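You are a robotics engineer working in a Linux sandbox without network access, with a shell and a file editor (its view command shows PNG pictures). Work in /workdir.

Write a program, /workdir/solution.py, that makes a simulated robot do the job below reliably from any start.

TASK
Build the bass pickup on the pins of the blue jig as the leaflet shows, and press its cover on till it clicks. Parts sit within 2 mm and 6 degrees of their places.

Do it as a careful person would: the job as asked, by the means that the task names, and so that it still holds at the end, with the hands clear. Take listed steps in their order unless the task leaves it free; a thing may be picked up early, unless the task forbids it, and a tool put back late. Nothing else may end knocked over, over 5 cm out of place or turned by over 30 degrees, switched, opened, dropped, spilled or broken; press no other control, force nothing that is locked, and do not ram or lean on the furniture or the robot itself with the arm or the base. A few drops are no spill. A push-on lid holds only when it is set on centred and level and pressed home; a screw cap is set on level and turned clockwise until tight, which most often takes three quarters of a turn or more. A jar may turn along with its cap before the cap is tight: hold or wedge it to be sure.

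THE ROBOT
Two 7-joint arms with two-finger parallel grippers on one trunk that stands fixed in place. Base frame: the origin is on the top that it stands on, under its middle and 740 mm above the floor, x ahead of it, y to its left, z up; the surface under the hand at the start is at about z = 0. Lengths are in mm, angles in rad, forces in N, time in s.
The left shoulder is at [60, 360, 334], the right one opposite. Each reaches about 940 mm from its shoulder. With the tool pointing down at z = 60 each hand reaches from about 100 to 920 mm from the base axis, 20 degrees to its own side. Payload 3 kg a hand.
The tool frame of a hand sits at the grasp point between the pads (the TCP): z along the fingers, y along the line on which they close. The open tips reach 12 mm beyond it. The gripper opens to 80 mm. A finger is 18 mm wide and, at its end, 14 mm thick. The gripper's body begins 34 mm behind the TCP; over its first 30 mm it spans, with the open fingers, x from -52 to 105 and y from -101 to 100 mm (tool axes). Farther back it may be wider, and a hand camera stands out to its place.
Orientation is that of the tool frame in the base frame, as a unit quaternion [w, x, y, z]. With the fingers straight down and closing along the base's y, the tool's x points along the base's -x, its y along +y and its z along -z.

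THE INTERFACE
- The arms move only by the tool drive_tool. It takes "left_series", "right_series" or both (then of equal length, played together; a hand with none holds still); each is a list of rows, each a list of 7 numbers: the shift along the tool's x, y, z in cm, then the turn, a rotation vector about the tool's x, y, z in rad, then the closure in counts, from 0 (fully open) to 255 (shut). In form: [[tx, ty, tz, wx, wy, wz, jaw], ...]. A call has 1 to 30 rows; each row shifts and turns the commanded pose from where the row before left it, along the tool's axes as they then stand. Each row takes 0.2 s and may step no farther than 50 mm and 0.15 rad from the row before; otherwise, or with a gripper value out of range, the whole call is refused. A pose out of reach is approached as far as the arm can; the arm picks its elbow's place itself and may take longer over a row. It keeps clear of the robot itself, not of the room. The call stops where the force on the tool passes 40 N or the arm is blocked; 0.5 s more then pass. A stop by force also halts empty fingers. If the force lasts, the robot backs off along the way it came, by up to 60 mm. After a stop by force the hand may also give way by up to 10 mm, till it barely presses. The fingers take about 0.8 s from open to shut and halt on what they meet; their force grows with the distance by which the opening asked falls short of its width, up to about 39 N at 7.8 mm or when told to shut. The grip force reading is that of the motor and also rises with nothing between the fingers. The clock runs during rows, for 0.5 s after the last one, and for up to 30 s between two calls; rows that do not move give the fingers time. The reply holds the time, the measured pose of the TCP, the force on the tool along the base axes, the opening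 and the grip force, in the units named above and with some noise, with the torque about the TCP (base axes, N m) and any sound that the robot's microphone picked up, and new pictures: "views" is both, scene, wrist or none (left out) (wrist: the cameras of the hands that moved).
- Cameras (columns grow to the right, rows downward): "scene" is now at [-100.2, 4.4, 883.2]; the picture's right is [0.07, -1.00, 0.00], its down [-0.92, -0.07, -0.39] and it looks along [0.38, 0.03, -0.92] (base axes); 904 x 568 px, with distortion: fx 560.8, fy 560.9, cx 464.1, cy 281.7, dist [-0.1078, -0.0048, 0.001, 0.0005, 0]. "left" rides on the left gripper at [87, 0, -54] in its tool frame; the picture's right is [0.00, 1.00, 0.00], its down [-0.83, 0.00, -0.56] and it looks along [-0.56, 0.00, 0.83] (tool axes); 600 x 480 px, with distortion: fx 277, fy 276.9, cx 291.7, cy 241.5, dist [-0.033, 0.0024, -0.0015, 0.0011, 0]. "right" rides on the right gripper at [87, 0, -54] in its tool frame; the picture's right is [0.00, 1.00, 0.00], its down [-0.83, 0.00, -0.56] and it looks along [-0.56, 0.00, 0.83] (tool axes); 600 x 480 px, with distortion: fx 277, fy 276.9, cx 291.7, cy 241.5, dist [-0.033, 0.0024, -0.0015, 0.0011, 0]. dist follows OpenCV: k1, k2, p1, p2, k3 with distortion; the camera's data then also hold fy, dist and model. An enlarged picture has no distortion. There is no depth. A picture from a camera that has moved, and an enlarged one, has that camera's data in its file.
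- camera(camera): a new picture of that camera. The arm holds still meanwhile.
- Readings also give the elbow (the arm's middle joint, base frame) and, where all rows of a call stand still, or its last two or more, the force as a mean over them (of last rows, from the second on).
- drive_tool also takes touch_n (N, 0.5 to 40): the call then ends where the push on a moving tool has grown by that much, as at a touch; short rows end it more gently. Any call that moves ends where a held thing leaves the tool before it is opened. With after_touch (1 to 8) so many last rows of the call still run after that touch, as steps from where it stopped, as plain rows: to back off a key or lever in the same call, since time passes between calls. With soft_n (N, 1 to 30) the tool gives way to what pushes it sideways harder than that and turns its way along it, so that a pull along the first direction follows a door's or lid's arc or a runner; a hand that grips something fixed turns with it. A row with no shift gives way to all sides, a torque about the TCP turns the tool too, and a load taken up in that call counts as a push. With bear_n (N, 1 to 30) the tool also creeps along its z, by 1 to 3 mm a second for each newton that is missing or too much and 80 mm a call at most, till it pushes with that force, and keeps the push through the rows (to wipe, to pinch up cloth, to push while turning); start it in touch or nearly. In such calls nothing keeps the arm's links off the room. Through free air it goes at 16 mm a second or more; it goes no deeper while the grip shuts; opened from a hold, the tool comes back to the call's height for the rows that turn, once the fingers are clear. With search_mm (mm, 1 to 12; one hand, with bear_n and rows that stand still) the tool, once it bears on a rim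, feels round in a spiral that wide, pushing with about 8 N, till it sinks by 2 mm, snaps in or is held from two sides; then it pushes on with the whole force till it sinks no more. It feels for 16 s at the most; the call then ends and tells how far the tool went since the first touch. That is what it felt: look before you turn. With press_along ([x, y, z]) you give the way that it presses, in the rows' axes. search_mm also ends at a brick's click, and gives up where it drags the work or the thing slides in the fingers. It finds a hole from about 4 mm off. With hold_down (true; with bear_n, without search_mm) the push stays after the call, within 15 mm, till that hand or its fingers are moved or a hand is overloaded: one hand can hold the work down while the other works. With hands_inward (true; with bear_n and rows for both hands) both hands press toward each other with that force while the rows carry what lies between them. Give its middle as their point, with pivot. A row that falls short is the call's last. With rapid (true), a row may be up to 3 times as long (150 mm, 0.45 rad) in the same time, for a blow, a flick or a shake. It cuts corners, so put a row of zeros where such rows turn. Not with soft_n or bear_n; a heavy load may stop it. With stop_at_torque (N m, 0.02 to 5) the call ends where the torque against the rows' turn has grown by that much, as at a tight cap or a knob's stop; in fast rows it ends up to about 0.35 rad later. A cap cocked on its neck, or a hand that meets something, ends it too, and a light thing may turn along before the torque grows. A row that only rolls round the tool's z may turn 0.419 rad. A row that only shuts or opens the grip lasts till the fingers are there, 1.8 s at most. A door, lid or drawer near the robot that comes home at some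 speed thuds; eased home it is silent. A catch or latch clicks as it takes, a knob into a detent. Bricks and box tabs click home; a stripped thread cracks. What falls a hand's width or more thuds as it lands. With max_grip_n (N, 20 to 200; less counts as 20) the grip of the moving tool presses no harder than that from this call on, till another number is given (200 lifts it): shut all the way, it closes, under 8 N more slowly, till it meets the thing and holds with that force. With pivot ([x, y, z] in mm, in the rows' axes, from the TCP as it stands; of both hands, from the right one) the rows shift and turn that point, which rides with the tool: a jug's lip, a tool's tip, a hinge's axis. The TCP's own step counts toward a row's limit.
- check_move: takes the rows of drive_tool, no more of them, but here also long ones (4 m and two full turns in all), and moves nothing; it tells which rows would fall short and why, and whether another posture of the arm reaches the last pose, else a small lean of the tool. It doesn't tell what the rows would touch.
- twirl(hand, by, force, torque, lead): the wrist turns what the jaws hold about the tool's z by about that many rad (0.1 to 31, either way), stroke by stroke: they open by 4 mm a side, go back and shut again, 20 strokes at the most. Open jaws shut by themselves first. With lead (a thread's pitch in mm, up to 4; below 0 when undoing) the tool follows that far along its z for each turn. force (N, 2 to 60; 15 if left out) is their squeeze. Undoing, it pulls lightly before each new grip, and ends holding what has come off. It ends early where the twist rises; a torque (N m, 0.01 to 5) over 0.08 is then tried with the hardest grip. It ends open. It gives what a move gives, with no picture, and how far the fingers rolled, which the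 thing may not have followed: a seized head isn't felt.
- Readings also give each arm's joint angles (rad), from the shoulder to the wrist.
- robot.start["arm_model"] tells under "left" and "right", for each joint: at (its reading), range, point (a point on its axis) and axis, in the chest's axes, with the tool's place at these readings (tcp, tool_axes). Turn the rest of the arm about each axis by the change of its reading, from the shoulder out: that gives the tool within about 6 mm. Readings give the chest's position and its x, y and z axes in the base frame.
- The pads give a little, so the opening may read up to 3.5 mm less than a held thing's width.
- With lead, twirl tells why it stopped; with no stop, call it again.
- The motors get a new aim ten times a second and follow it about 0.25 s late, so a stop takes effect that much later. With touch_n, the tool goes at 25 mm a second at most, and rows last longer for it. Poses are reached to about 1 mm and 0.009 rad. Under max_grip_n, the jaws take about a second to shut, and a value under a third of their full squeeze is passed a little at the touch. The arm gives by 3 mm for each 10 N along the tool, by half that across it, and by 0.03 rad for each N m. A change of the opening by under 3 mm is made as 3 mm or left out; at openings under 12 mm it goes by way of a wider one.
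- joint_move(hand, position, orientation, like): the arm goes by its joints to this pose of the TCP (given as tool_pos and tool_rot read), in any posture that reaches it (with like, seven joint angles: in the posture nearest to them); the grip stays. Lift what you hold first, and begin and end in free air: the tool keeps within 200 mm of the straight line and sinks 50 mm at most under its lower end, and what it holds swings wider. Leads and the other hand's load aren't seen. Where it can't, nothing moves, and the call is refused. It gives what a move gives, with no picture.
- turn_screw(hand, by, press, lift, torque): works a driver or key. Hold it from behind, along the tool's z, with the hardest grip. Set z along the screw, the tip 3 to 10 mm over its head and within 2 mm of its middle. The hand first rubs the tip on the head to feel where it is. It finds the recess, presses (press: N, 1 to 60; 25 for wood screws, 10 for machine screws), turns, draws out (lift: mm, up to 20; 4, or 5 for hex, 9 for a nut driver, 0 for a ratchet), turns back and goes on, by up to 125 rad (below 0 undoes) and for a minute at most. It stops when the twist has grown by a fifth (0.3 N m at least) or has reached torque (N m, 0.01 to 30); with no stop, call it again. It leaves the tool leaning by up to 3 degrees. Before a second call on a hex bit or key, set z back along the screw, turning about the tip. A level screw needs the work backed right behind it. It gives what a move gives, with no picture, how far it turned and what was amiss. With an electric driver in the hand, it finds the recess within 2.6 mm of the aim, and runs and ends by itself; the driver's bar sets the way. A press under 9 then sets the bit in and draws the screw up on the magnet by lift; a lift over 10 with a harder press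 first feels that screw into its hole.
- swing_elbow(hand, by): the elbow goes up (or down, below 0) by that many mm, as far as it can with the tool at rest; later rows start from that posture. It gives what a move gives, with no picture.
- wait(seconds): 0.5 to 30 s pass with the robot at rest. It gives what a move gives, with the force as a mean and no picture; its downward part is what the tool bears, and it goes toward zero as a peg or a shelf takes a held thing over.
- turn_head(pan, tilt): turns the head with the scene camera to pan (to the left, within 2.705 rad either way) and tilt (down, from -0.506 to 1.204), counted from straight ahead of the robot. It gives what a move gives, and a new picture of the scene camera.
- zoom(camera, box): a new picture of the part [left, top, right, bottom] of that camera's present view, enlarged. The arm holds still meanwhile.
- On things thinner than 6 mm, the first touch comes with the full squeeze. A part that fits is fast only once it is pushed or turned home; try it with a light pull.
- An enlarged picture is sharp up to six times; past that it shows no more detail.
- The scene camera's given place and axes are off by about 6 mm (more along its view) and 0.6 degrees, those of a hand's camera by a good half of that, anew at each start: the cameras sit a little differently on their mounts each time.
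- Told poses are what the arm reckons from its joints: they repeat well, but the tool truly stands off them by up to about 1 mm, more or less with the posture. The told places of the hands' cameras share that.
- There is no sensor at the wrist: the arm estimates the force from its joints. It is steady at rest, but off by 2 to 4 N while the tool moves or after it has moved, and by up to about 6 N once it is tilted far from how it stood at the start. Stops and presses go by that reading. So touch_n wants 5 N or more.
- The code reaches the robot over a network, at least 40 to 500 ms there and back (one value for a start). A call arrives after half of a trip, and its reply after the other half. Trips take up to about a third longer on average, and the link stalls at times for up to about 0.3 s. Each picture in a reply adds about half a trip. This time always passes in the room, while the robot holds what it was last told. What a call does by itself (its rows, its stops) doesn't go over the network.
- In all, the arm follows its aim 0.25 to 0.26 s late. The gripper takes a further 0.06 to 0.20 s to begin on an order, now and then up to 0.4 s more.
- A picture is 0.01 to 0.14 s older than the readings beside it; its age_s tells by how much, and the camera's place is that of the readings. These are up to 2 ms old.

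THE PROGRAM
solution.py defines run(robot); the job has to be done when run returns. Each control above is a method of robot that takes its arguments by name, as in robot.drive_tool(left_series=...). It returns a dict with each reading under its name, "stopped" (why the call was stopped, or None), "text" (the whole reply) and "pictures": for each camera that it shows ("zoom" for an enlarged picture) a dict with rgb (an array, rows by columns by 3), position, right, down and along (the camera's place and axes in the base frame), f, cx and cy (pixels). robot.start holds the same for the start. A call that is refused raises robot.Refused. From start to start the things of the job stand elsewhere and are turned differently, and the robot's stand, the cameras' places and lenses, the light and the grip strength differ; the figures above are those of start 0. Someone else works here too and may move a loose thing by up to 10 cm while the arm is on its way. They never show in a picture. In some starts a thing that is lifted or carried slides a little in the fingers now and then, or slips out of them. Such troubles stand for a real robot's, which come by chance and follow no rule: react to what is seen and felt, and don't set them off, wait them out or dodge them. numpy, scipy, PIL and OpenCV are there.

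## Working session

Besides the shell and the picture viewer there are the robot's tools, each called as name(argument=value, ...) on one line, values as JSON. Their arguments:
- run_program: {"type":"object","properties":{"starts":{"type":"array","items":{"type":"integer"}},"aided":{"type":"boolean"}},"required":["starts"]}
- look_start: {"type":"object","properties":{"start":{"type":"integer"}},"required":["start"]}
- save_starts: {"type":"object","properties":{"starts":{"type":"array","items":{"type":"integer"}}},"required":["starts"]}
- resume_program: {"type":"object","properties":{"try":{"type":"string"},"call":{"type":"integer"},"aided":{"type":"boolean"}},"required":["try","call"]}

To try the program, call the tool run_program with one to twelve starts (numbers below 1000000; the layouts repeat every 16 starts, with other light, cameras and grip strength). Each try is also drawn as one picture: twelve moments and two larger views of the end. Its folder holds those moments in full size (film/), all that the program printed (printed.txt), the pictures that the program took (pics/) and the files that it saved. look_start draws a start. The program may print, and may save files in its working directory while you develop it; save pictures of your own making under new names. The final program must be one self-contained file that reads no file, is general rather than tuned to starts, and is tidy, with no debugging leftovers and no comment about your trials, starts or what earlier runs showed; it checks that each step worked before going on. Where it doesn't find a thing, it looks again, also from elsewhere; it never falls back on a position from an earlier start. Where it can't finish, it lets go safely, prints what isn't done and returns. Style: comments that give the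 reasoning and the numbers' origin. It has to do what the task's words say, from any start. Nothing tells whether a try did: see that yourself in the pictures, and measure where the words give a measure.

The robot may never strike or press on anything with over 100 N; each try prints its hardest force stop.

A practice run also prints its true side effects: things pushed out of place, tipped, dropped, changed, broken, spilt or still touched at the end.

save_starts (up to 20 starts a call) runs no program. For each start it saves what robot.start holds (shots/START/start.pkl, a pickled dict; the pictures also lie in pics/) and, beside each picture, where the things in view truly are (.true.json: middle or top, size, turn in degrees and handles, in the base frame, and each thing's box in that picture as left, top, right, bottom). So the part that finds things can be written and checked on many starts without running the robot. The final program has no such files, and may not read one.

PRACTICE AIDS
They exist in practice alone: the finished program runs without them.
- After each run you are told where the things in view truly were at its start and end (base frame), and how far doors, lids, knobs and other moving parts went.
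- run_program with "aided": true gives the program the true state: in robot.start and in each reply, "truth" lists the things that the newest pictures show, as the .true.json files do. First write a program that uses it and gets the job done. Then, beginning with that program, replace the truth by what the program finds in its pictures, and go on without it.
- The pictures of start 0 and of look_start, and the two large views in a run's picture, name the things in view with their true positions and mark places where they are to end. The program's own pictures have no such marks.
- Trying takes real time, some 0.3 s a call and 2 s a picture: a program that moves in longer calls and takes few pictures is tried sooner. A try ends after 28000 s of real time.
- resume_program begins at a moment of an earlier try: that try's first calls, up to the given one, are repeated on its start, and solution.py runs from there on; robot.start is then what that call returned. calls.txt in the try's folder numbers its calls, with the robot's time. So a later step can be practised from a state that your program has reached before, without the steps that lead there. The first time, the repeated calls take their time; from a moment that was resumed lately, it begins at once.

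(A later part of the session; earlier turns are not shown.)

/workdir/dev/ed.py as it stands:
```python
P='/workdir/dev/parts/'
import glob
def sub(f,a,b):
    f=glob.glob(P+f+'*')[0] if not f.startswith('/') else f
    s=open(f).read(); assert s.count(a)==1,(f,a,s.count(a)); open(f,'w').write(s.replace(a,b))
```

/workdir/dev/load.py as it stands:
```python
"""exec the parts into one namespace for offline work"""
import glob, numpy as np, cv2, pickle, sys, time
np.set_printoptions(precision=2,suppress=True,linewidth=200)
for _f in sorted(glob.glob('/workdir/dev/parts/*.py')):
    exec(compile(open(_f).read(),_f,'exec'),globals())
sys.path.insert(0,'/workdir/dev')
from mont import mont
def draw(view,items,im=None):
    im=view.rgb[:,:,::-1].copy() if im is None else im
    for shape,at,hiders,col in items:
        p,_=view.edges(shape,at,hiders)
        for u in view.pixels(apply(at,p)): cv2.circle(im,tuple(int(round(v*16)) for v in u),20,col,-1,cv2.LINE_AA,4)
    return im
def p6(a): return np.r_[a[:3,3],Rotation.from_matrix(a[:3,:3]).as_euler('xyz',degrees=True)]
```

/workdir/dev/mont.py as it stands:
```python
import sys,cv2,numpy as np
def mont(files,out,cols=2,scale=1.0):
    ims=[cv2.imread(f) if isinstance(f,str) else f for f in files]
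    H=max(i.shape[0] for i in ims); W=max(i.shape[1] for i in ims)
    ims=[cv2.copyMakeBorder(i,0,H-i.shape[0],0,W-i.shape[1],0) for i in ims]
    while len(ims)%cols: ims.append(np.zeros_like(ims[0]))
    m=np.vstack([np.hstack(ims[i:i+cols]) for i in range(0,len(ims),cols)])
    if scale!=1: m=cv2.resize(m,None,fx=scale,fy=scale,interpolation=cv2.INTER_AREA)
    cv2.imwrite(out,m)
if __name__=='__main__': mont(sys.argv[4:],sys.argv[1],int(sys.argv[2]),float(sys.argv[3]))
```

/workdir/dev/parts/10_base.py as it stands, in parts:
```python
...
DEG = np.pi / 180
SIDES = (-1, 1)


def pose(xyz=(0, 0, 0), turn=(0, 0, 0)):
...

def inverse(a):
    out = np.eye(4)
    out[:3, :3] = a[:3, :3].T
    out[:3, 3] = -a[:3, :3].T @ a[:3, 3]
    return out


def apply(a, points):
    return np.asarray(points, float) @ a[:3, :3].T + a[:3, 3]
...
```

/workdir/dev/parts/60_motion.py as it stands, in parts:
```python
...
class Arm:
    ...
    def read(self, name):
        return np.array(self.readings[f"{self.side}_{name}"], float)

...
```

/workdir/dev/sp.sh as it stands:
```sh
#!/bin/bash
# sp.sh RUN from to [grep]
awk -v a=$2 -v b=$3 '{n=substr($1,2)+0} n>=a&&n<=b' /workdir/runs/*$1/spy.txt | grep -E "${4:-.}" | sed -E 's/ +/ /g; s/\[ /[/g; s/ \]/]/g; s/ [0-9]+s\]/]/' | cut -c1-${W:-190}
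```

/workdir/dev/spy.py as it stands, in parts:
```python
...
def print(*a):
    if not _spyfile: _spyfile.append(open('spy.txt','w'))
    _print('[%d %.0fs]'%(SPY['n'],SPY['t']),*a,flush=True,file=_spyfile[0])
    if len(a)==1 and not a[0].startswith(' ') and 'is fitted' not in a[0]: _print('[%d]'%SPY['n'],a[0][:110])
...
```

```bash
cd /workdir; OMP_NUM_THREADS=1 python3 - <<'E'
import pickle,numpy as np
L=pickle.load(open('runs/031_start48/log.pkl','rb'))
for r in L:
    if r['who'] and r['who'][-1]=='check_seat' or (r['who'] and r['who'][-1]=='check_base' and r['n']>620):
        hs=[h[0] for h in r['hiders']]
        e=max(abs(h[:3,:3].T@h[:3,:3]-np.eye(3)).max() for h in hs)
        print(r['n'],r['shape'],'%.1e'%e,end=' | ')
E
echo; W=175 dev/sp.sh 031_start12 525 815 "FIND|PLAN|FALLEN|DROP|SLIP|fitting|SEAT|stopped" | head -70
```

```text
51 baseplate 6.4e-15 | 77 spacer 2.7e-14 | 99 spacer 1.1e-13 | 141 magnet 4.4e-13 | 509 coil 3.0e-05 | 530 coil 1.2e-04 | 552 pole 4.7e-04 | 574 pole 1.9e-03 | 595 pole 7.5e-03 | 616 pole 3.0e-02 | 628 coil 3.0e-02 | 633 coil 5.9e-02 | 638 coil 1.1e-01 | 643 coil 2.2e-01 | 648 coil 3.8e-01 | 653 coil 6.2e-01 | 658 coil 8.6e-01 | 666 coil 9.8e-01 | 
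[525] DROP pole at [316. -376. 93.]: [('le piece', [353.0, -317.0, 37.0], -62, 0), ('le piece', [353.0, -336.0, 37.0], 71, 0)]
[525] fitting the pole: the pole slipped out of the fingers
[534] FIND {'block': 1, 'cover': 1, 'pole': 4} -> co(424,-66|90) poL(312,85|87) poL(311,-407|70) 1.7s
[547] FIND {'pole': 1} -> po(194,-411|86) 0.7s
[547] PLAN pole [311. -407.] LYING carry right lean 0 yaw 60 open 17.4 cost 4.0 to [322. -98.] q [1.04 0.15 -0.86 3.01 1.24 0.12 -2.1] 2.0s
[554] PLAN pole [314. -407.] LYING carry right lean -0 yaw 61 open 17.4 cost 3.4 to [322. -98.] q [1.09 0.16 -0.92 3. 1.24 0.14 -2.13] 2.1s
[574] PLAN pole [194. -411.] carry right lean 51 yaw -0 open 17.4 cost 2.9 to [316. -16.] q [-0.3 0.11 0.1 2.9 -0.19 1.02 -0.02] 2.5s
[581] PLAN pole [190. -409.] carry right lean 55 yaw -0 open 17.4 cost 2.5 to [316. -16.] q [-0.29 0.18 0.1 2.86 -0.19 1.07 -0.] 2.4s
[586] drive_tool right stopped in row 9 (right hand): TOUCH's line, as far along as the tool got F [-0.6, 1.5, 1.2] w 17.3
[586] fitting the pole: the fingers met something on their way down
[594] FIND {'block': 1, 'cover': 1, 'pole': 4} -> co(424,-66|92) poL(314,-85|81) poL(313,85|72) 1.6s
[594] PLAN pole [111. -584.] seat right lean -0 yaw 157 open 17.4 cost 6.8 to [329. -337.] q [-2.4 0.43 1.33 2.89 1.88 -0.44 0.53] 4.7s
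[600] PLAN pole [108. -583.] seat right lean -0 yaw 157 open 17.4 cost 6.1 to [329. -337.] q [-2.42 0.42 1.34 2.9 1.89 -0.43 0.52] 4.7s
[627] SEAT pole True [0.08 0.05 0.58 -0.28 0.2 0.]
[627] PLAN pole [313. 85.] LYING carry left lean 51 yaw -72 open 17.3 cost 2.5 to [311. 86.] q [0.87 0.55 0.09 2.14 -0.29 1.34 -0.11] 0.6s
[632] PLAN pole [316. 80.] LYING carry left lean 51 yaw -60 open 17.4 cost 2.0 to [311. 86.] q [0.95 0.57 -0.05 2.09 -0.1 1.37 -0.09] 0.4s
[643] drive_tool left stopped in row 25 (left hand): TOUCH's line, as far along as the tool got F [-0.1, 1.8, -0.7] w 8.2
[645] PLAN pole [311. 85.] seat left lean -0 yaw 178 open 17.4 cost 0.7 to [329. -318.] q [0.83 0.14 0. 2.8 0. 0.2 -2.35] 1.2s
[649] PLAN pole [312. 85.] seat left lean -0 yaw 178 open 17.4 cost 0.5 to [329. -318.] q [0.83 0.14 0. 2.8 0. 0.21 -2.35] 1.1s
[668] SEAT pole True [0.09 0.04 0.6 -0.11 0.26 0.]
[668] PLAN pole [190. -409.] carry right lean 51 yaw -45 open 17.4 cost 3.8 to [316. -16.] q [-0.56 0.11 -0.01 2.9 0.2 1.02 0.03] 3.1s
[676] PLAN pole [190. -409.] carry right lean 51 yaw -45 open 17.4 cost 3.4 to [316. -16.] q [-0.56 0.11 -0.01 2.9 0.2 1.02 0.03] 2.6s
[683] fitting the pole: the fingers closed to 0.0 mm, which is not the pole
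[691] FIND {'block': 1, 'cover': 1, 'pole': 3} -> co(424,-66|92) poL(314,-85|84) 1.8s
[704] FIND {'pole': 1} -> poL(184,-399|57) 0.7s
[704] PLAN pole [314. -85.] LYING carry right lean 51 yaw 121 open 17.4 cost 3.2 to [314. -85.] q [1.27 0.42 -0.14 2.41 -0.76 1.06 -0.33] 0.6s
[709] PLAN pole [318. -87.] LYING carry right lean 51 yaw 123 open 17.3 cost 2.7 to [314. -85.] q [1.08 0.41 0.05 2.42 -0.87 1.09 -0.29] 0.5s
[722] PLAN pole [314. -86.] seat left lean -0 yaw -2 open 17.4 cost 0.9 to [328. -299.] q [1.05 0.39 0. 2.34 -0. 0.41 1.01] 1.4s
[729] PLAN pole [314. -86.] seat left lean -0 yaw -2 open 17.4 cost 0.3 to [328. -299.] q [1.05 0.39 -0. 2.34 0. 0.41 1.01] 1.2s
[739] DROP pole at [317. -121. 77.]: [('le piece', [318.0, -142.0, 5.0], 3, 90)]
[739] fitting the pole: the pole slipped out of the fingers
[747] FIND {'block': 1, 'cover': 1, 'pole': 2} -> co(424,-66|93) poL(314,-141|82) 1.4s
[747] PLAN pole [314. -141.] LYING carry left lean -0 yaw -87 open 17.4 cost 1.0 to [306. 86.] q [1.1 0.52 0. 2.16 -0. 0.46 -0.42] 2.3s
[753] PLAN pole [318. -142.] LYING carry right lean 51 yaw 93 open 17.4 cost 3.1 to [316. -88.] q [1.06 0.42 -0.09 2.39 -0.51 1.15 -0.25] 0.5s
[762] PLAN pole [317. -143.] LYING carry right lean 51 yaw 93 open 17.4 cost 2.5 to [316. -88.] q [1.06 0.42 -0.1 2.4 -0.51 1.15 -0.25] 0.4s
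[769] fitting the pole: the pole slipped out of the fingers
[770] drive_tool right stopped in row 1 (right hand): the held thing left the tool; the commanded pose is now the measured one F [-0.4, 0.3, 0.3] w 0.0
[772] SLIP at [316.7, -132.5, 55.4] [('steel pole piece', [314.0, -142.0, 12.0], -4.0, 0)]
[772] fitting the pole: the hand is caught
[781] FIND {'block': 1, 'cover': 1, 'pole': 2} -> co(424,-66|92) po(313,-141|81) 1.7s
[781] PLAN pole [313. -141.] seat left lean -0 yaw -89 open 17.4 cost 0.8 to [328. -299.] q [1.1 0.48 0. 2.17 -0. 0.49 -0.46] 1.3s
[786] PLAN pole [314. -142.] seat left lean -0 yaw -89 open 17.4 cost 0.2 to [328. -299.] q [1.1 0.48 0. 2.16 0. 0.49 -0.46] 1.3s
[806] SEAT pole True [-0.1 0.06 0.39 -0.2 -0.26 -0.]
[806] fitting the pole: no grip fits the pole
[814] FIND {'block': 1, 'cover': 1, 'pole': 1} -> co(424,-66|93) 1.6s
```

```bash
cd /workdir; python3 - <<'E'
exec(open('/workdir/dev/ed.py').read())
sub('10','''def inverse(a):
    out = np.eye(4)
    out[:3, :3] = a[:3, :3].T
    out[:3, 3] = -a[:3, :3].T @ a[:3, 3]
    return out


''','')
sub('10','''SIDES = (-1, 1)
''','''SIDES = (-1, 1)
inverse = np.linalg.inv
''')
E
W=220 dev/sp.sh 031_start12 574 590; W=220 dev/sp.sh 031_start12 668 684;  W=220 dev/sp.sh 031_start12 762 773; sed -n '580,587p;676,684p;763,770p' runs/031_start12/calls.txt | cut -c1-200; grep -c . runs/023_start12/spy.txt; grep "PLAN pole" runs/023_start12/spy.txt | cut -c1-150 | tail -8
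```

```text
[574] PLAN pole [194. -411.] carry right lean 51 yaw -0 open 17.4 cost 2.9 to [316. -16.] q [-0.3 0.11 0.1 2.9 -0.19 1.02 -0.02] 2.5s
[581] fit examine pole pic 581 sup 0.80 d [-0.33 -0.42 0.49 0.04 0.03 0.] at [190.26 -409.19 0.46 0.03 -0.01 0.]
[581] PLAN pole [190. -409.] carry right lean 55 yaw -0 open 17.4 cost 2.5 to [316. -16.] q [-0.29 0.18 0.1 2.86 -0.19 1.07 -0.] 2.4s
[586] drive_tool right stopped in row 9 (right hand): TOUCH's line, as far along as the tool got F [-0.6, 1.5, 1.2] w 17.3
[586] drive {'touch_n': 8} off [2.91 -0.31 -2.1 0.05 0.03 -0.03] F [-0.6 1.5 1.2] T [0.14 -0.09 0.04] z 30.3
[586] fitting the pole: the fingers met something on their way down
[668] fit check_seat pole pic 668 sup 0.95 d [0.09 0.04 0.6 -0.11 0.26 0.] at [328.44 -317.97 26.17 -0.57 0.29 90.59]
[668] SEAT pole True [0.09 0.04 0.6 -0.11 0.26 0.]
[668] the pole is fitted
[668] PLAN pole [190. -409.] carry right lean 51 yaw -45 open 17.4 cost 3.8 to [316. -16.] q [-0.56 0.11 -0.01 2.9 0.2 1.02 0.03] 3.1s
[676] fit examine pole pic 676 sup 0.68 d [-0.12 0.22 0.29 -0.04 -0.01 -0.] at [190.14 -408.97 0.75 -0.01 -0.02 -0.]
[676] PLAN pole [190. -409.] carry right lean 51 yaw -45 open 17.4 cost 3.4 to [316. -16.] q [-0.56 0.11 -0.01 2.9 0.2 1.02 0.03] 2.6s
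[681] drive {'touch_n': 8} off [-0.06 0.31 0.72 -0.01 -0.2 -0.16] F [-1.7 0.1 1.2] T [0. -0.09 -0.11] z 30.8
[683] fitting the pole: the fingers closed to 0.0 mm, which is not the pole
[762] PLAN pole [317. -143.] LYING carry right lean 51 yaw 93 open 17.4 cost 2.5 to [316. -88.] q [1.06 0.42 -0.1 2.4 -0.51 1.15 -0.25] 0.4s
[767] drive {'touch_n': 8} off [0.07 -0.14 0.03 0.1 0. 0.08] F [-0.5 1.2 0.3] T [0.06 0.06 0.06] z 16.2
[768] took pole w 8.1 hold [5.79 0.17 24.11 -179.87 -39. 179.84]
[769] fitting the pole: the pole slipped out of the fingers
[770] drive_tool right stopped in row 1 (right hand): the held thing left the tool; the commanded pose is now the measured one F [-0.4, 0.3, 0.3] w 0.0
[772] SLIP at [316.7, -132.5, 55.4] [('steel pole piece', [314.0, -142.0, 12.0], -4.0, 0)]
[772] fitting the pole: the hand is caught
580 1063.1 s wait
581 1063.5 s zoom
582 1067.4 s joint_move
583 1068.8 s wait
584 1070.7 s drive_tool
585 1071.1 s check_move
586 1073.9 s drive_tool
587 1075.8 s drive_tool
676 1248.5 s zoom
677 1252.6 s joint_move
678 1254.0 s wait
679 1256.0 s drive_tool
680 1256.5 s check_move
681 1259.1 s drive_tool
682 1260.6 s drive_tool
683 1262.3 s drive_tool
684 1264.2 s drive_tool
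763 1404.4 s joint_move
764 1405.8 s wait
765 1407.7 s drive_tool
766 1408.1 s check_move
767 1410.8 s drive_tool
768 1412.3 s drive_tool
769 1414.2 s drive_tool
770 1414.9 s drive_tool
222
[320 593s]  PLAN pole [ 234. -626.]  seat right lean -0 yaw -22 open 17.4 cost 6.9 to [ 328. -318.] q [-0.99  0.05  0.    2.96 -0.    0.13 -0.6 ] 2.1s
[326 607s]  PLAN pole [ 230. -624.]  seat right lean -0 yaw -22 open 17.4 cost 6.4 to [ 328. -318.] q [-1.    0.04  0.    2.97 -0.    0.13 -0.61] 2.0s
[348 650s]  PLAN pole [ 111. -584.]  seat right lean -0 yaw 45 open 17.4 cost 8.1 to [ 327. -300.] q [-0.84  0.22 -0.68  2.74 -2.59 -0.26  0.31] 1.2s
[356 668s]  PLAN pole [ 106. -582.]  seat right lean -0 yaw 45 open 17.4 cost 7.4 to [ 327. -300.] q [-0.85  0.21 -0.69  2.75 -2.59 -0.26  0.29] 1.2s
[377 707s]  PLAN pole [316.  80.] LYING carry left lean 51 yaw -30 open 17.4 cost 2.3 to [314.  81.] q [0.66 0.57 0.08 2.1  0.13 1.36 0.13] 0.4s
[380 713s]  PLAN pole [315.  79.] LYING carry left lean 51 yaw -30 open 17.4 cost 2.1 to [314.  81.] q [0.66 0.57 0.08 2.1  0.14 1.35 0.14] 0.5s
[390 739s]  PLAN pole [314.  81.]  seat left lean -0 yaw 177 open 17.4 cost 1.1 to [ 328. -280.] q [ 0.83  0.15  0.    2.78 -0.    0.21 -2.35] 1.2s
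[393 744s]  PLAN pole [315.  80.]  seat left lean -0 yaw 177 open 17.4 cost 0.9 to [ 328. -280.] q [ 0.83  0.15  0.    2.78  0.    0.21 -2.35] 1.1s
```

```bash
cd /workdir; grep -E "PLAN pole \[ *1[89][0-9]" runs/023_start12/spy.txt | cut -c1-170; grep FIND runs/031_start12/spy.txt | head -8 | cut -c1-260; python3 dev/ov.py 031_start12 pics/m.png 3 0.6 581 676 -704
```

```text
[257 469s]  PLAN pole [ 191. -409.]  carry right lean 55 yaw 0 open 17.4 cost 2.7 to [316. -77.] q [-0.26  0.2   0.07  2.85 -0.19  1.06 -0.01] 1.8s
[261 477s]  PLAN pole [ 190. -409.]  carry right lean 55 yaw 0 open 17.4 cost 2.3 to [316. -77.] q [-0.26  0.19  0.07  2.85 -0.19  1.06 -0.01] 2.0s
[16 14s]  FIND {'jig': 1} -> ji(353,-305|90) 0.8s
[31 40s]  FIND {'block': 1, 'cover': 1, 'baseplate': 1, 'coil': 2, 'magnet': 1, 'spacer': 2, 'pole': 8} -> co(424,-66|92) ba(217,-188|78) co(316,-76|93) co(253,-279|95) ma(402,-204|86) sp(417,-465|96) sp(346,-449|82) po(457,-327|92) po(386,-396|88) po(221,-355
[43 68s]  FIND {'block': 1, 'pole': 3} -> bl(254,-494|95) po(234,-626|83) po(111,-584|83) po(194,-411|88) 1.4s
[81 128s]  FIND {'block': 1, 'cover': 1, 'coil': 2, 'magnet': 1, 'spacer': 2, 'pole': 8} -> co(424,-66|92) co(316,-76|94) co(253,-279|96) ma(402,-204|84) sp(417,-465|96) sp(385,-516|78) po(457,-327|93) po(386,-396|87) po(333,-518|83) poL(427,-170|69) po(220,-3
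[167 276s]  FIND {'block': 1, 'cover': 1, 'coil': 2, 'magnet': 1, 'pole': 8} -> co(424,-66|92) co(316,-76|93) co(252,-279|95) ma(370,-216|66) po(457,-327|91) po(386,-396|88) po(333,-518|81) poL(426,-169|75) po(221,-355|79) 3.3s
[181 306s]  FIND {'block': 1, 'cover': 1, 'coil': 2, 'magnet': 2, 'pole': 8} -> co(424,-66|91) co(316,-76|93) co(252,-279|94) ma(370,-216|66) po(457,-327|90) po(386,-396|87) po(333,-518|82) poL(426,-169|75) po(221,-355|80) 3.2s
[194 336s]  FIND {'magnet': 2} ->  0.8s
[206 358s]  FIND {'magnet': 2} ->  0.1sTraceback (most recent call last):
  File "/workdir/dev/ov.py", line 18, in <module>
    im=cv2.imread(png(r,abs(n)))
                  ~~~^^^^^^^^^^
  File "/workdir/dev/ov.py", line 10, in png
    return fs[calls.index(n)-len(calls)]
              ~~~~~~~~~~~^^^
ValueError: 704 is not in list
```

View /workdir/pics/m.png

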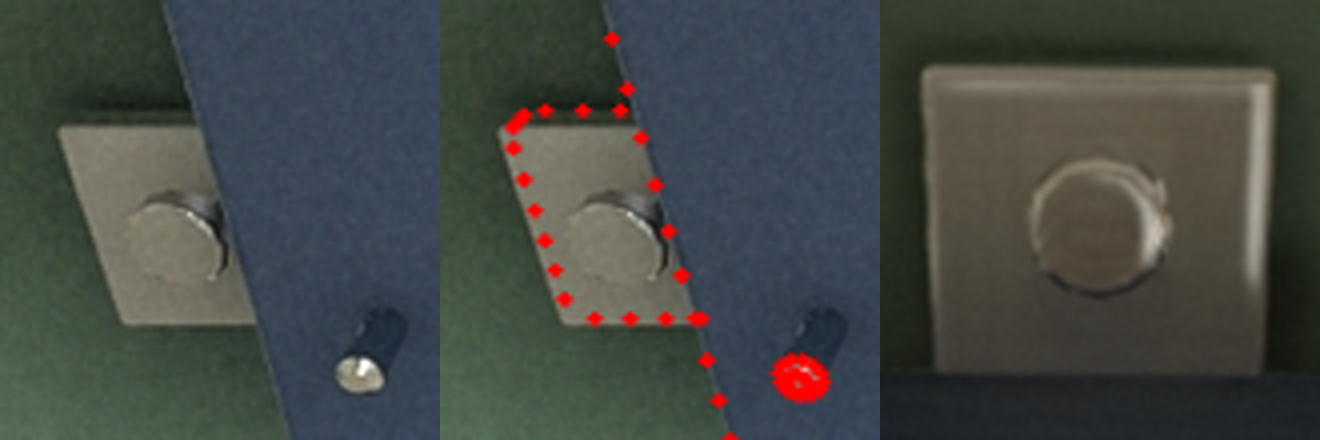

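```bash
cd /workdir; cat dev/ov.py; sed -n '692,705p' runs/031_start12/calls.txt | tr '\n' ';'; python3 dev/ov.py 031_start12 pics/m.png 3 0.7 581 676 -701
```

```text
"""python3 dev/ov.py RUN out.png cols scale picnumbers... : overlays of the logged fits"""
exec(open('/workdir/dev/load.py').read())
import os
SH={s.name:s for s in COUNTS}; SH['fingers']=OpenFingers()
def rundir(r): return glob.glob('/workdir/runs/*%s'%r)[-1]
def fits(r): return pickle.load(open(rundir(r)+'/log.pkl','rb'))
def png(r,n):
    d=rundir(r); calls=[int(l.split()[0]) for l in open(d+'/calls.txt') if l.split()[-1]=='zoom']
    fs=sorted(glob.glob(d+'/pics/*_zoom.png'),key=lambda f:int(os.path.basename(f).split('_')[0]))
    return fs[calls.index(n)-len(calls)]
def view_of(r,e):
    rgb=cv2.imread(png(r,e['n']))[:,:,::-1]
    v=View(dict(rgb=rgb,f=e['f'],cx=e['c'][0],cy=e['c'][1]),e['pose']); v.tool=e['tool']; return v
if __name__=='__main__':
    r,out,cols,scale=sys.argv[1:5]; L=fits(r); fs=[]
    for n in map(int,sys.argv[5:]):
        es=[e for e in L if e['n']==abs(n)]
        im=cv2.imread(png(r,abs(n)))
        if n>0:
            for e in {e['shape']+str(e['guess'][:2,3].round(-1)):e for e in es}.values(): im=draw(view_of(r,e),[(SH[e['shape']],e['at'],e['hiders'],(0,0,255))],im)
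        cv2.putText(im,'%d %s'%(abs(n),' '.join('%s %.2f'%(e['shape'],e['sup']) for e in es)),(5,20),0,.6,(0,255,255),2)
        f='/tmp/ov%d.png'%len(fs); cv2.imwrite(f,im); fs.append(f)
    os.system('python3 /workdir/dev/mont.py %s %s %s %s'%(out,cols,scale,' '.join(fs)))
692 1276.0 s drive_tool;693 1279.2 s joint_move;694 1282.4 s joint_move;695 1283.8 s wait;696 1284.2 s zoom;697 1284.8 s zoom;698 1285.4 s zoom;699 1286.0 s zoom;700 1286.7 s zoom;701 1287.3 s zoom;702 1291.9 s joint_move;703 1295.1 s joint_move;704 1296.5 s wait;705 1299.9 s joint_move;
```

View /workdir/pics/m.png

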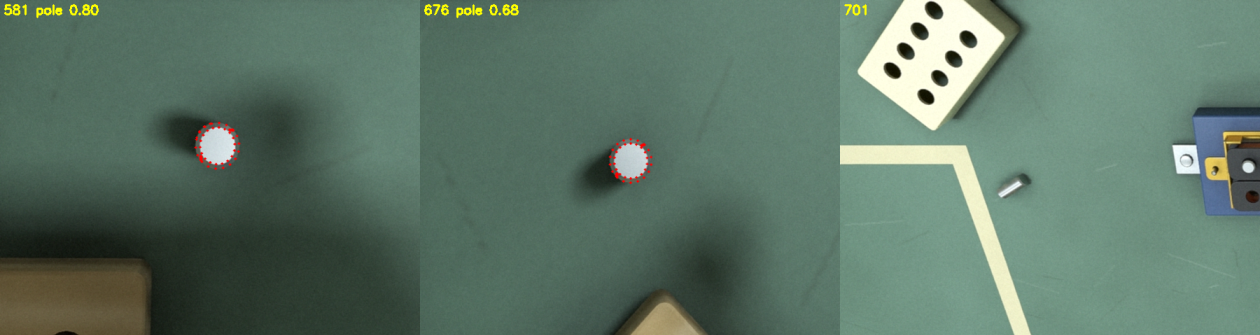

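```bash
cd /workdir; W=165 dev/sp.sh 031_start5 224 700 "FIND \{'block|PLAN|FALLEN|DROP|SLIP|fitting|SEAT|stopped|examine pole|took" | sed -E 's/ q \[.*//' | awk '!(/PLAN/ && $0 ~ /seat/ && c++%2)' | head -75
```

```text
[224] DROP pole at [323. -37. 87.]: [('le piece', [335.0, -36.0, 48.0], -94, 89)]
[224] fitting the pole: the pole slipped out of the fingers
[232] FIND {'block': 1, 'cover': 1, 'pole': 8} -> bl(250,-193|85) co(440,61|95) po(202,-325|90) po(477,-87|85) po(472,-58|81) po(356,-168|80) po(255,-80|76) po(152,-
[263] FALLEN pole (array([319.2 , -36.66, 48.44, 1.25, 88.27, 0.72]), np.float64(0.8622431800565021)) 1.9s
[263] PLAN pole [331. -37.] LYING carry right lean 49 yaw -0 open 14.9 cost 2.9 to [196. -64.]
[267] fit examine pole pic 267 sup 0.85 d [0.16 -0.97 0.09 -4.52 -1.3 0.01] at [315.28 -47.64 48.28 -2.69 86.97 1.3]
[268] fit examine pole pic 268 sup 0.73 d [-0.1 -0.42 0.07 -0.01 -0.07 -0.] at [256.84 -79.96 0.04 0. -0.1 -0.]
[268] PLAN pole [327. -47.] LYING carry right lean 48 yaw 4 open 15.5 cost 2.2 to [196. -64.]
[273] drive_tool right stopped in row 9 (right hand): TOUCH's line, as far along as the tool got F [1.3, -0.9, 0.1] w 15.5
[273] fitting the pole: the fingers met something on their way down
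[282] FIND {'block': 1, 'cover': 1, 'pole': 7} -> bl(250,-193|86) co(440,61|95) po(477,-87|85) po(472,-58|84) po(202,-325|86) po(356,-168|81) po(255,-80|79) po(152,-
[282] PLAN pole [255. -80.] seat left lean -0 yaw -113 open 17.4 cost 0.8 to [352. -36.]
[286] fit examine pole pic 286 sup 0.66 d [0.11 -0.22 0.24 -0.02 0.03 -0.] at [258.03 -78.78 0.21 -0.01 0. -0.]
[293] took pole w 8.0 hold [0.32 0.05 28.99 179.9 0.06 67.16]
[312] SEAT pole True [-0.19 0.01 0.41 -0.13 -0.62 0.]
[312] PLAN pole [472. -58.] seat left lean -0 yaw -4 open 15.8 cost 0.8 to [352. -18.]
[315] fit examine pole pic 315 sup 0.77 d [-0.73 -0.42 0.49 -0.06 -0.01 -0.] at [473.72 -56.52 0.47 -0.04 -0.01 -0.]
[316] fit examine pole pic 316 sup 0.50 d [0. 0.01 0.42 -0.01 0. 0.] at [478.43 -85.13 0.39 -0.02 -0.01 0.]
[320] took pole w 8.0 hold [0.7 -0.02 28.82 179.85 -0.22 176.33]
[334] SEAT pole True [-0.1 0.13 0.65 -0.98 -0.11 0.]
[334] PLAN pole [214. -7.] seat left lean -0 yaw -23 open 17.4 cost 0.3 to [352. 2.]
[337] fit examine pole pic 337 sup 0.71 d [-0.28 -0.01 0.46 0.01 -0.01 0.] at [217. -6.51 0.43 -0.07 -0.03 0.]
[341] took pole w 7.8 hold [-0.18 0.33 29.27 179.82 0.01 157.27]
[355] SEAT pole True [-0.12 -0.09 0.34 0.45 -0.33 0.]
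[355] PLAN pole [478. -85.] seat right lean -0 yaw 23 open 17.4 cost 0.7 to [352. 20.]
[363] fit examine pole pic 363 sup 0.89 d [0.41 0.21 -0.06 -0.01 -0.02 0.] at [477.84 -85.91 0.34 -0.03 -0.02 0.]
[368] took pole w 8.0 hold [0.63 -0.14 29.06 -179.94 -0.11 -157.4]
[382] SEAT pole True [-0.17 0.04 0.66 -0.44 -0.57 0.]
[382] PLAN pole [356. -168.] seat left lean -0 yaw -113 open 17.4 cost 0.8 to [327. -37.]
[389] fit examine pole pic 389 sup 0.81 d [-0.29 0.02 0.16 -0.03 -0.02 -0.] at [358.94 -167.14 0.12 -0.03 -0.05 -0.]
[393] took pole w 8.2 hold [0.05 0. 28.78 179.94 0.2 67.73]
[399] drive_tool left stopped in row 7 (left hand): TOUCH's line, as far along as the tool got F [-1.0, -1.6, 3.7] w 8.2
[400] drive_tool left stopped in row 7 (left hand): TOUCH's line, as far along as the tool got F [-1.3, -2.8, 4.1] w 8.2
[404] drive_tool left stopped in row 10 (left hand): TOUCH's line, as far along as the tool got F [0.1, -1.2, 1.3] w 8.2
[405] drive_tool left stopped in row 6 (left hand): TOUCH's line, as far along as the tool got F [-0.6, -1.0, 2.5] w 8.2
[410] drive_tool left stopped in row 7 (left hand): TOUCH's line, as far along as the tool got F [-1.5, -0.6, 3.4] w 8.2
[415] drive_tool left stopped in row 6 (left hand): TOUCH's line, as far along as the tool got F [-0.7, -0.6, 2.0] w 8.2
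[420] drive_tool left stopped in row 6 (left hand): TOUCH's line, as far along as the tool got F [-0.9, -4.1, 2.2] w 8.2
[436] fitting the pole: the pole does not go in
[439] drive_tool left stopped in row 13 (left hand): TOUCH's line, as far along as the tool got F [2.3, -0.2, 1.0] w 8.2
[449] FIND {'block': 1, 'cover': 1, 'pole': 3} -> bl(250,-193|89) co(440,61|94) po(202,-325|87) po(152,-127|76) po(266,103|70) 2.3s
[449] PLAN pole [266. 103.] seat right lean -0 yaw 111 open 17.4 cost 0.8 to [328. -34.]
[453] fit examine pole pic 453 sup 0.93 d [-0.04 0.22 0.2 -0.02 0.04 0.] at [267.74 102.73 0.19 -0.05 0.03 -0.]
[459] took pole w 8.2 hold [0.12 0.06 28.51 -179.98 -0.12 -68.49]
[473] SEAT pole True [-0.3 -0.2 0.38 0.98 -0.26 0.]
[473] PLAN pole [152. -127.] seat left lean -0 yaw -113 open 17.4 cost 1.7 to [327. -17.]
[481] fit examine pole pic 481 sup 0.74 d [-0.17 -0. 0.45 -0.01 0.03 -0.] at [154.73 -127.18 0.39 -0.01 -0.01 -0.]
[486] took pole w 8.2 hold [-0.55 -0. 28.41 179.93 -0.08 67.41]
[530] fitting the pole: the pole does not go in
[534] drive_tool left stopped in row 13 (left hand): TOUCH's line, as far along as the tool got F [-0.4, 0.2, 0.9] w 8.2
[544] FIND {'block': 1, 'cover': 1, 'pole': 2} -> bl(250,-193|87) co(440,61|94) po(202,-325|86) po(264,101|72) 2.3s
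[544] PLAN pole [264. 101.] seat right lean -0 yaw 113 open 17.4 cost 0.8 to [328. -16.]
[548] fit examine pole pic 548 sup 0.94 d [-0.15 0.11 0.2 -0.02 0.06 0.] at [265.58 100.83 0.19 -0.08 0.04 -0.]
[554] took pole w 8.0 hold [0.19 0.25 28.92 -179.89 0.08 -67.41]
[573] SEAT pole True [0.04 -0.13 0.53 1.02 0.16 -0.]
[573] PLAN pole [202. -325.] carry left lean -28 yaw 180 open 17.4 cost 2.2 to [264. 101.]
[582] fit examine pole pic 582 sup 0.87 d [0.63 -0.11 0.17 -0.04 0.03 0.] at [205.22 -325. 0.12 -0.08 0. -0.]
[583] PLAN pole [205. -325.] carry left lean -28 yaw 180 open 17.4 cost 1.4 to [264. 101.]
[589] took pole w 8.2 hold [10.07 0.27 21.01 179.6 28.01 -0.31]
[596] PLAN pole [264. 100.] seat right lean -0 yaw 113 open 17.4 cost 0.8 to [327. 2.]
[603] fit examine pole pic 603 sup 0.90 d [0.5 -0.43 0.33 -0.04 0.04 0.] at [263.85 99.63 0.33 -0.04 0.04 -0.]
[609] took pole w 7.7 hold [-0.28 0.09 29.37 -179.85 0.08 -67.16]
[623] SEAT pole True [0.31 0.06 1.05 -0.34 0.6 -0.]
[623] PLAN pole [327. -47.] LYING carry left lean 45 yaw -83 open 28.2 cost 3.6 to [276. 101.]
[631] fit examine pole pic 631 sup 0.81 d [-4.1 1.09 0.2 -2.46 -5.61 -0.21] at [316.29 -36.53 52.38 -4.02 81.36 -2.37]
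[632] PLAN pole [328. -36.] LYING carry left lean 42 yaw 1 open 16.9 cost 3.0 to [264. 101.]
[639] fitting the pole: the fingers closed to 0.0 mm, which is not the pole
[648] FIND {'block': 1, 'cover': 1, 'pole': 3} -> bl(250,-193|87) co(440,61|95) 2.6s
[679] FALLEN pole (array([341.02, -29.96, 47.27, 0.2 , 71.54, 174.63]), np.float64(0.7876580565699917)) 2.0s
[679] FALLEN pole (array([335.03, -48.69, 41.32, 2.64, 4.83, 0.13]), np.float64(0.6391657862239025)) 2.0s
[679] PLAN pole [336. -49.] seat right lean -0 yaw 91 open 17.4 cost 0.9 to [327. 20.]
[683] fit examine pole pic 683 sup 0.56 d [-1.26 -2.42 2.35 0.17 3.04 0.] at [334.97 -45.21 43.65 2.83 7.87 0.27]
[684] fit examine pole pic 684 sup 0.70 d [-2.09 0.82 -0.67 1.28 1.74 0.09] at [339.69 -24.58 49.04 1.85 73.28 169.02]
[689] fitting the pole: the fingers closed to 0.0 mm, which is not the pole
[698] FIND {'block': 1, 'cover': 1, 'pole': 2} -> bl(250,-193|86) co(440,61|94) 2.2s
```

```bash
cd /workdir; W=200 dev/sp.sh 031_start51 70 290 "FIND|PLAN|FALLEN|DROP|SLIP|fitting|SEAT|stopped|examine sp|took" | sed -E 's/ q \[.*//; s/FIND \{[^}]*\}/FIND/; s/po\([^)]*\)//g' | head -50; echo; W=200 dev/sp.sh 031_start9 44 100 "FIND|PLAN|FALLEN|DROP|SLIP|fitting|SEAT|stopped|examine|took" | sed -E 's/ q \[.*//; s/FIND \{[^}]*\}/FIND/; s/po\([^)]*\)//g' | head -20
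```

```text
[70] DROP spacer at [305. -89. 76.]: [('e spacer', [350.0, -73.0, 17.0], -159, 96)]
[70] fitting the spacer: the spacer slipped out of the fingers
[79] FIND -> bl(202,-244|87) co(393,169|93) co(285,116|100) co(344,11|98) ma(394,-127|94) sp(378,-277|94) sp(349,-77|85) poL(37
[79] PLAN spacer [349. -77.] seat right lean -0 yaw 26 open 14.8 cost 0.9 to [311. -57.]
[82] fit examine spacer pic 82 sup 0.79 d [0.43 -0.11 -0.01 0.08 -0. 0.44] at [348.6 -74.4 -0. 0.13 -0. 20.28]
[83] PLAN spacer [349. -74.] seat right lean -0 yaw 20 open 14.8 cost 0.4 to [311. -57.]
[91] PLAN spacer [349. -74.] LYING drag right lean -0 yaw 110 open 0.0 cost 2.1 to [356. -94.]
[96] fit examine spacer pic 96 sup 0.47 d [-0.16 -0.01 -1.44 -0. -2.28 -0.01] at [346.71 -64.41 3.39 90.13 0.01 13.49]
[96] fit examine spacer pic 96 sup 0.47 d [-0.16 -0.01 -1.44 -0. -2.28 -0.01] at [346.71 -64.41 3.39 90.13 0.01 13.49]
[96] fitting the spacer: the spacer is not where it was seen
[104] FIND -> bl(202,-244|87) co(393,169|93) co(285,116|100) co(344,10|98) ma(394,-127|94) sp(378,-277|94) sp(349,-78|87) poL(3
[116] FIND -> 0.0s
[116] PLAN spacer [378. -277.] seat left lean 0 yaw -100 open 14.8 cost 0.9 to [311. -57.]
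[122] fit examine spacer pic 122 sup 1.00 d [0.74 -0.23 0.35 -0. 0.11 0.08] at [378.47 -278.76 0.16 -0.05 0.07 79.95]
[123] PLAN spacer [378. -279.] seat left lean -0 yaw -100 open 14.8 cost 0.2 to [311. -57.]
[127] took spacer w 5.6 hold [-0.58 0.01 15.54 179.79 -0.06 0.08]
[135] drive_tool left stopped in row 12 (left hand): TOUCH's line, as far along as the tool got F [-2.3, 0.4, 1.9] w 5.6
[147] SEAT spacer True [-0.22 0.04 0.18 -0.44 -0.49 0.03]
[147] PLAN spacer [349. -78.] seat left lean -0 yaw -155 open 14.8 cost 0.6 to [269. -57.]
[150] fit examine spacer pic 150 sup 0.54 d [0.32 0.14 -0.02 0.01 0. -0.03] at [350.24 -71.55 -0.04 0.01 0.01 23.76]
[150] fit examine spacer pic 150 sup 0.54 d [0.32 0.14 -0.02 0.01 0. -0.03] at [350.24 -71.55 -0.04 0.01 0.01 23.76]
[150] fitting the spacer: the spacer is not where it was seen
[160] FIND -> bl(202,-244|87) co(393,169|92) co(285,116|100) co(344,11|98) ma(394,-127|96) sp(355,-75|85) poL(371,-220|75) po(3
[172] FIND -> 0.0s
[172] PLAN spacer [355. -75.] seat right lean -0 yaw 30 open 14.8 cost 1.0 to [269. -57.]
[175] fit examine spacer pic 175 sup 0.79 d [0.12 0.15 -0.02 0.09 0. 0.07] at [354.06 -71.97 0. 0.14 -0. 24.33]
[176] PLAN spacer [354. -72.] seat right lean -0 yaw 24 open 14.8 cost 0.4 to [269. -57.]
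[184] PLAN spacer [354. -72.] LYING drag left lean -0 yaw -66 open 0.0 cost 2.3 to [367. -48.]
[191] fit examine spacer pic 191 sup 0.58 d [-0.07 0.15 0.15 0. 0.42 -0.] at [354.47 -72.59 3.56 90.15 -0. 30.75]
[191] PLAN spacer [356. -76.] LYING drag left lean -0 yaw -59 open 0.0 cost 1.8 to [367. -51.]
[196] drive_tool left stopped in row 7 (left hand): TOUCH's line, as far along as the tool got F [0.1, 1.0, 1.8] w 0.0
[196] fitting the spacer: the fingers met something on their way down
[205] FIND -> bl(202,-244|87) co(393,169|93) co(285,116|100) co(344,10|98) ma(394,-127|94) sp(355,-75|85) poL(371,-220|76) po(3
[205] PLAN spacer [355. -75.] seat right lean 0 yaw 30 open 14.8 cost 1.1 to [269. -57.]
[209] fit examine spacer pic 209 sup 0.80 d [-0.92 -0.28 -0.05 0.09 0. 0.14] at [354.03 -72.05 -0.05 0.04 0. 24.63]
[210] PLAN spacer [354. -72.] seat right lean 0 yaw 25 open 14.8 cost 0.5 to [269. -57.]
[218] PLAN spacer [354. -72.] LYING drag right lean -0 yaw 115 open 0.0 cost 3.4 to [363. -91.]
[223] fit examine spacer pic 223 sup 0.51 d [0.06 0.04 -0.07 -0. -0.46 -0.] at [351.44 -62.42 3.39 90.04 0.01 18.17]
[223] fit examine spacer pic 223 sup 0.51 d [0.06 0.04 -0.07 -0. -0.46 -0.] at [351.44 -62.42 3.39 90.04 0.01 18.17]
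[223] fitting the spacer: the spacer is not where it was seen
[231] FIND -> bl(202,-244|87) co(393,169|93) co(285,116|100) co(344,11|98) ma(394,-127|96) sp(355,-76|94) poL(371,-220|76) po(3
[243] FIND -> 0.0s
[243] PLAN spacer [355. -76.] seat right lean 0 yaw 30 open 14.8 cost 1.1 to [269. -57.]
[246] fit examine spacer pic 246 sup 0.80 d [0.28 0.11 -0. 0.08 0. 0.49] at [353.96 -72.33 -0.03 0.03 0. 24.37]
[247] PLAN spacer [354. -72.] seat right lean 0 yaw 24 open 14.8 cost 0.6 to [269. -57.]
[255] PLAN spacer [354. -72.] LYING drag left lean -0 yaw -66 open 0.0 cost 3.9 to [367. -48.]
[263] fit examine spacer pic 263 sup 0.57 d [-0.55 0.1 0.1 0.01 1.37 -0.] at [354.91 -73.13 3.48 90.04 0.01 30.24]
[263] PLAN spacer [357. -77.] LYING drag left lean -16 yaw -60 open 0.0 cost 4.3 to [367. -51.]
[268] drive_tool left stopped in row 7 (left hand): TOUCH's line, as far along as the tool got F [1.7, -0.5, 1.1] w 0.0
[268] fitting the spacer: the fingers met something on their way down

[44] DROP baseplate at [315. 34. 77.]: [('aseplate', [272.0, 34.0, 17.0], -90, 21)]
[44] fitting the baseplate: the baseplate slipped out of the fingers
[53] FIND -> bl(251,-194|96) co(384,216|97) ba(279,33|59) co(230,-51|96) co(461,78|100) ma(305,-308|98) sp(417,
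[53] PLAN pole [218. -3.] carry right lean -0 yaw 90 open 17.4 cost 0.8 to [340. -184.]
[58] fit examine pole pic 58 sup 0.86 d [-0.15 -0.02 0.38 -0.01 0.01 -0.] at [218.17 -2.27 0.38 0.03 0.06 0.]
[59] fit examine baseplate pic 59 sup 0.37 d [-0.71 0.12 0.24 0.04 -0.04 0.25] at [272.75 34.24 0.38 0.08 0.05 89.97]
[59] fit examine coil pic 59 sup 0.97 d [0.36 0.41 -0.23 -0.19 0.01 0.05] at [229.82 -49.37 0.23 0.1 -0.03 7.96]
[59] PLAN pole [218. -2.] carry right lean -0 yaw 90 open 17.4 cost 0.2 to [340. -184.]
[63] took pole w 8.2 hold [0.23 0.13 19.51 179.86 -0.06 -90.49]
[69] PLAN coil [230. -49.] carry left lean -0 yaw 8 open 31.7 cost 0.9 to [244. 176.]
[76] fit examine coil pic 76 sup 0.97 d [0.64 0.16 -0.27 -0.01 0.05 -0.31] at [229.43 -50.13 -0.04 0.09 0.02 7.64]
[77] fit examine baseplate pic 77 sup 0.55 d [-0.66 0.58 0.39 0.05 -0.14 -0.92] at [275.31 34.28 0.53 0.09 -0.05 89.8]
[77] PLAN coil [229. -50.] carry left lean 0 yaw 8 open 31.7 cost 0.2 to [244. 176.]
[81] took coil w 22.8 hold [0.26 0.38 15.14 179.96 0.2 -179.73]
[87] drive_tool left stopped in row 13 (left hand): TOUCH's line, as far along as the tool got F [1.1, 1.7, 2.5] w 22.8
[89] fitting the baseplate: no grip fits the baseplate
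[100] FIND -> bl(251,-194|96) co(384,216|97) ba(279,33|58) co(245,176|99) co(461,78|100) ma(305,-308|100) sp(41
```

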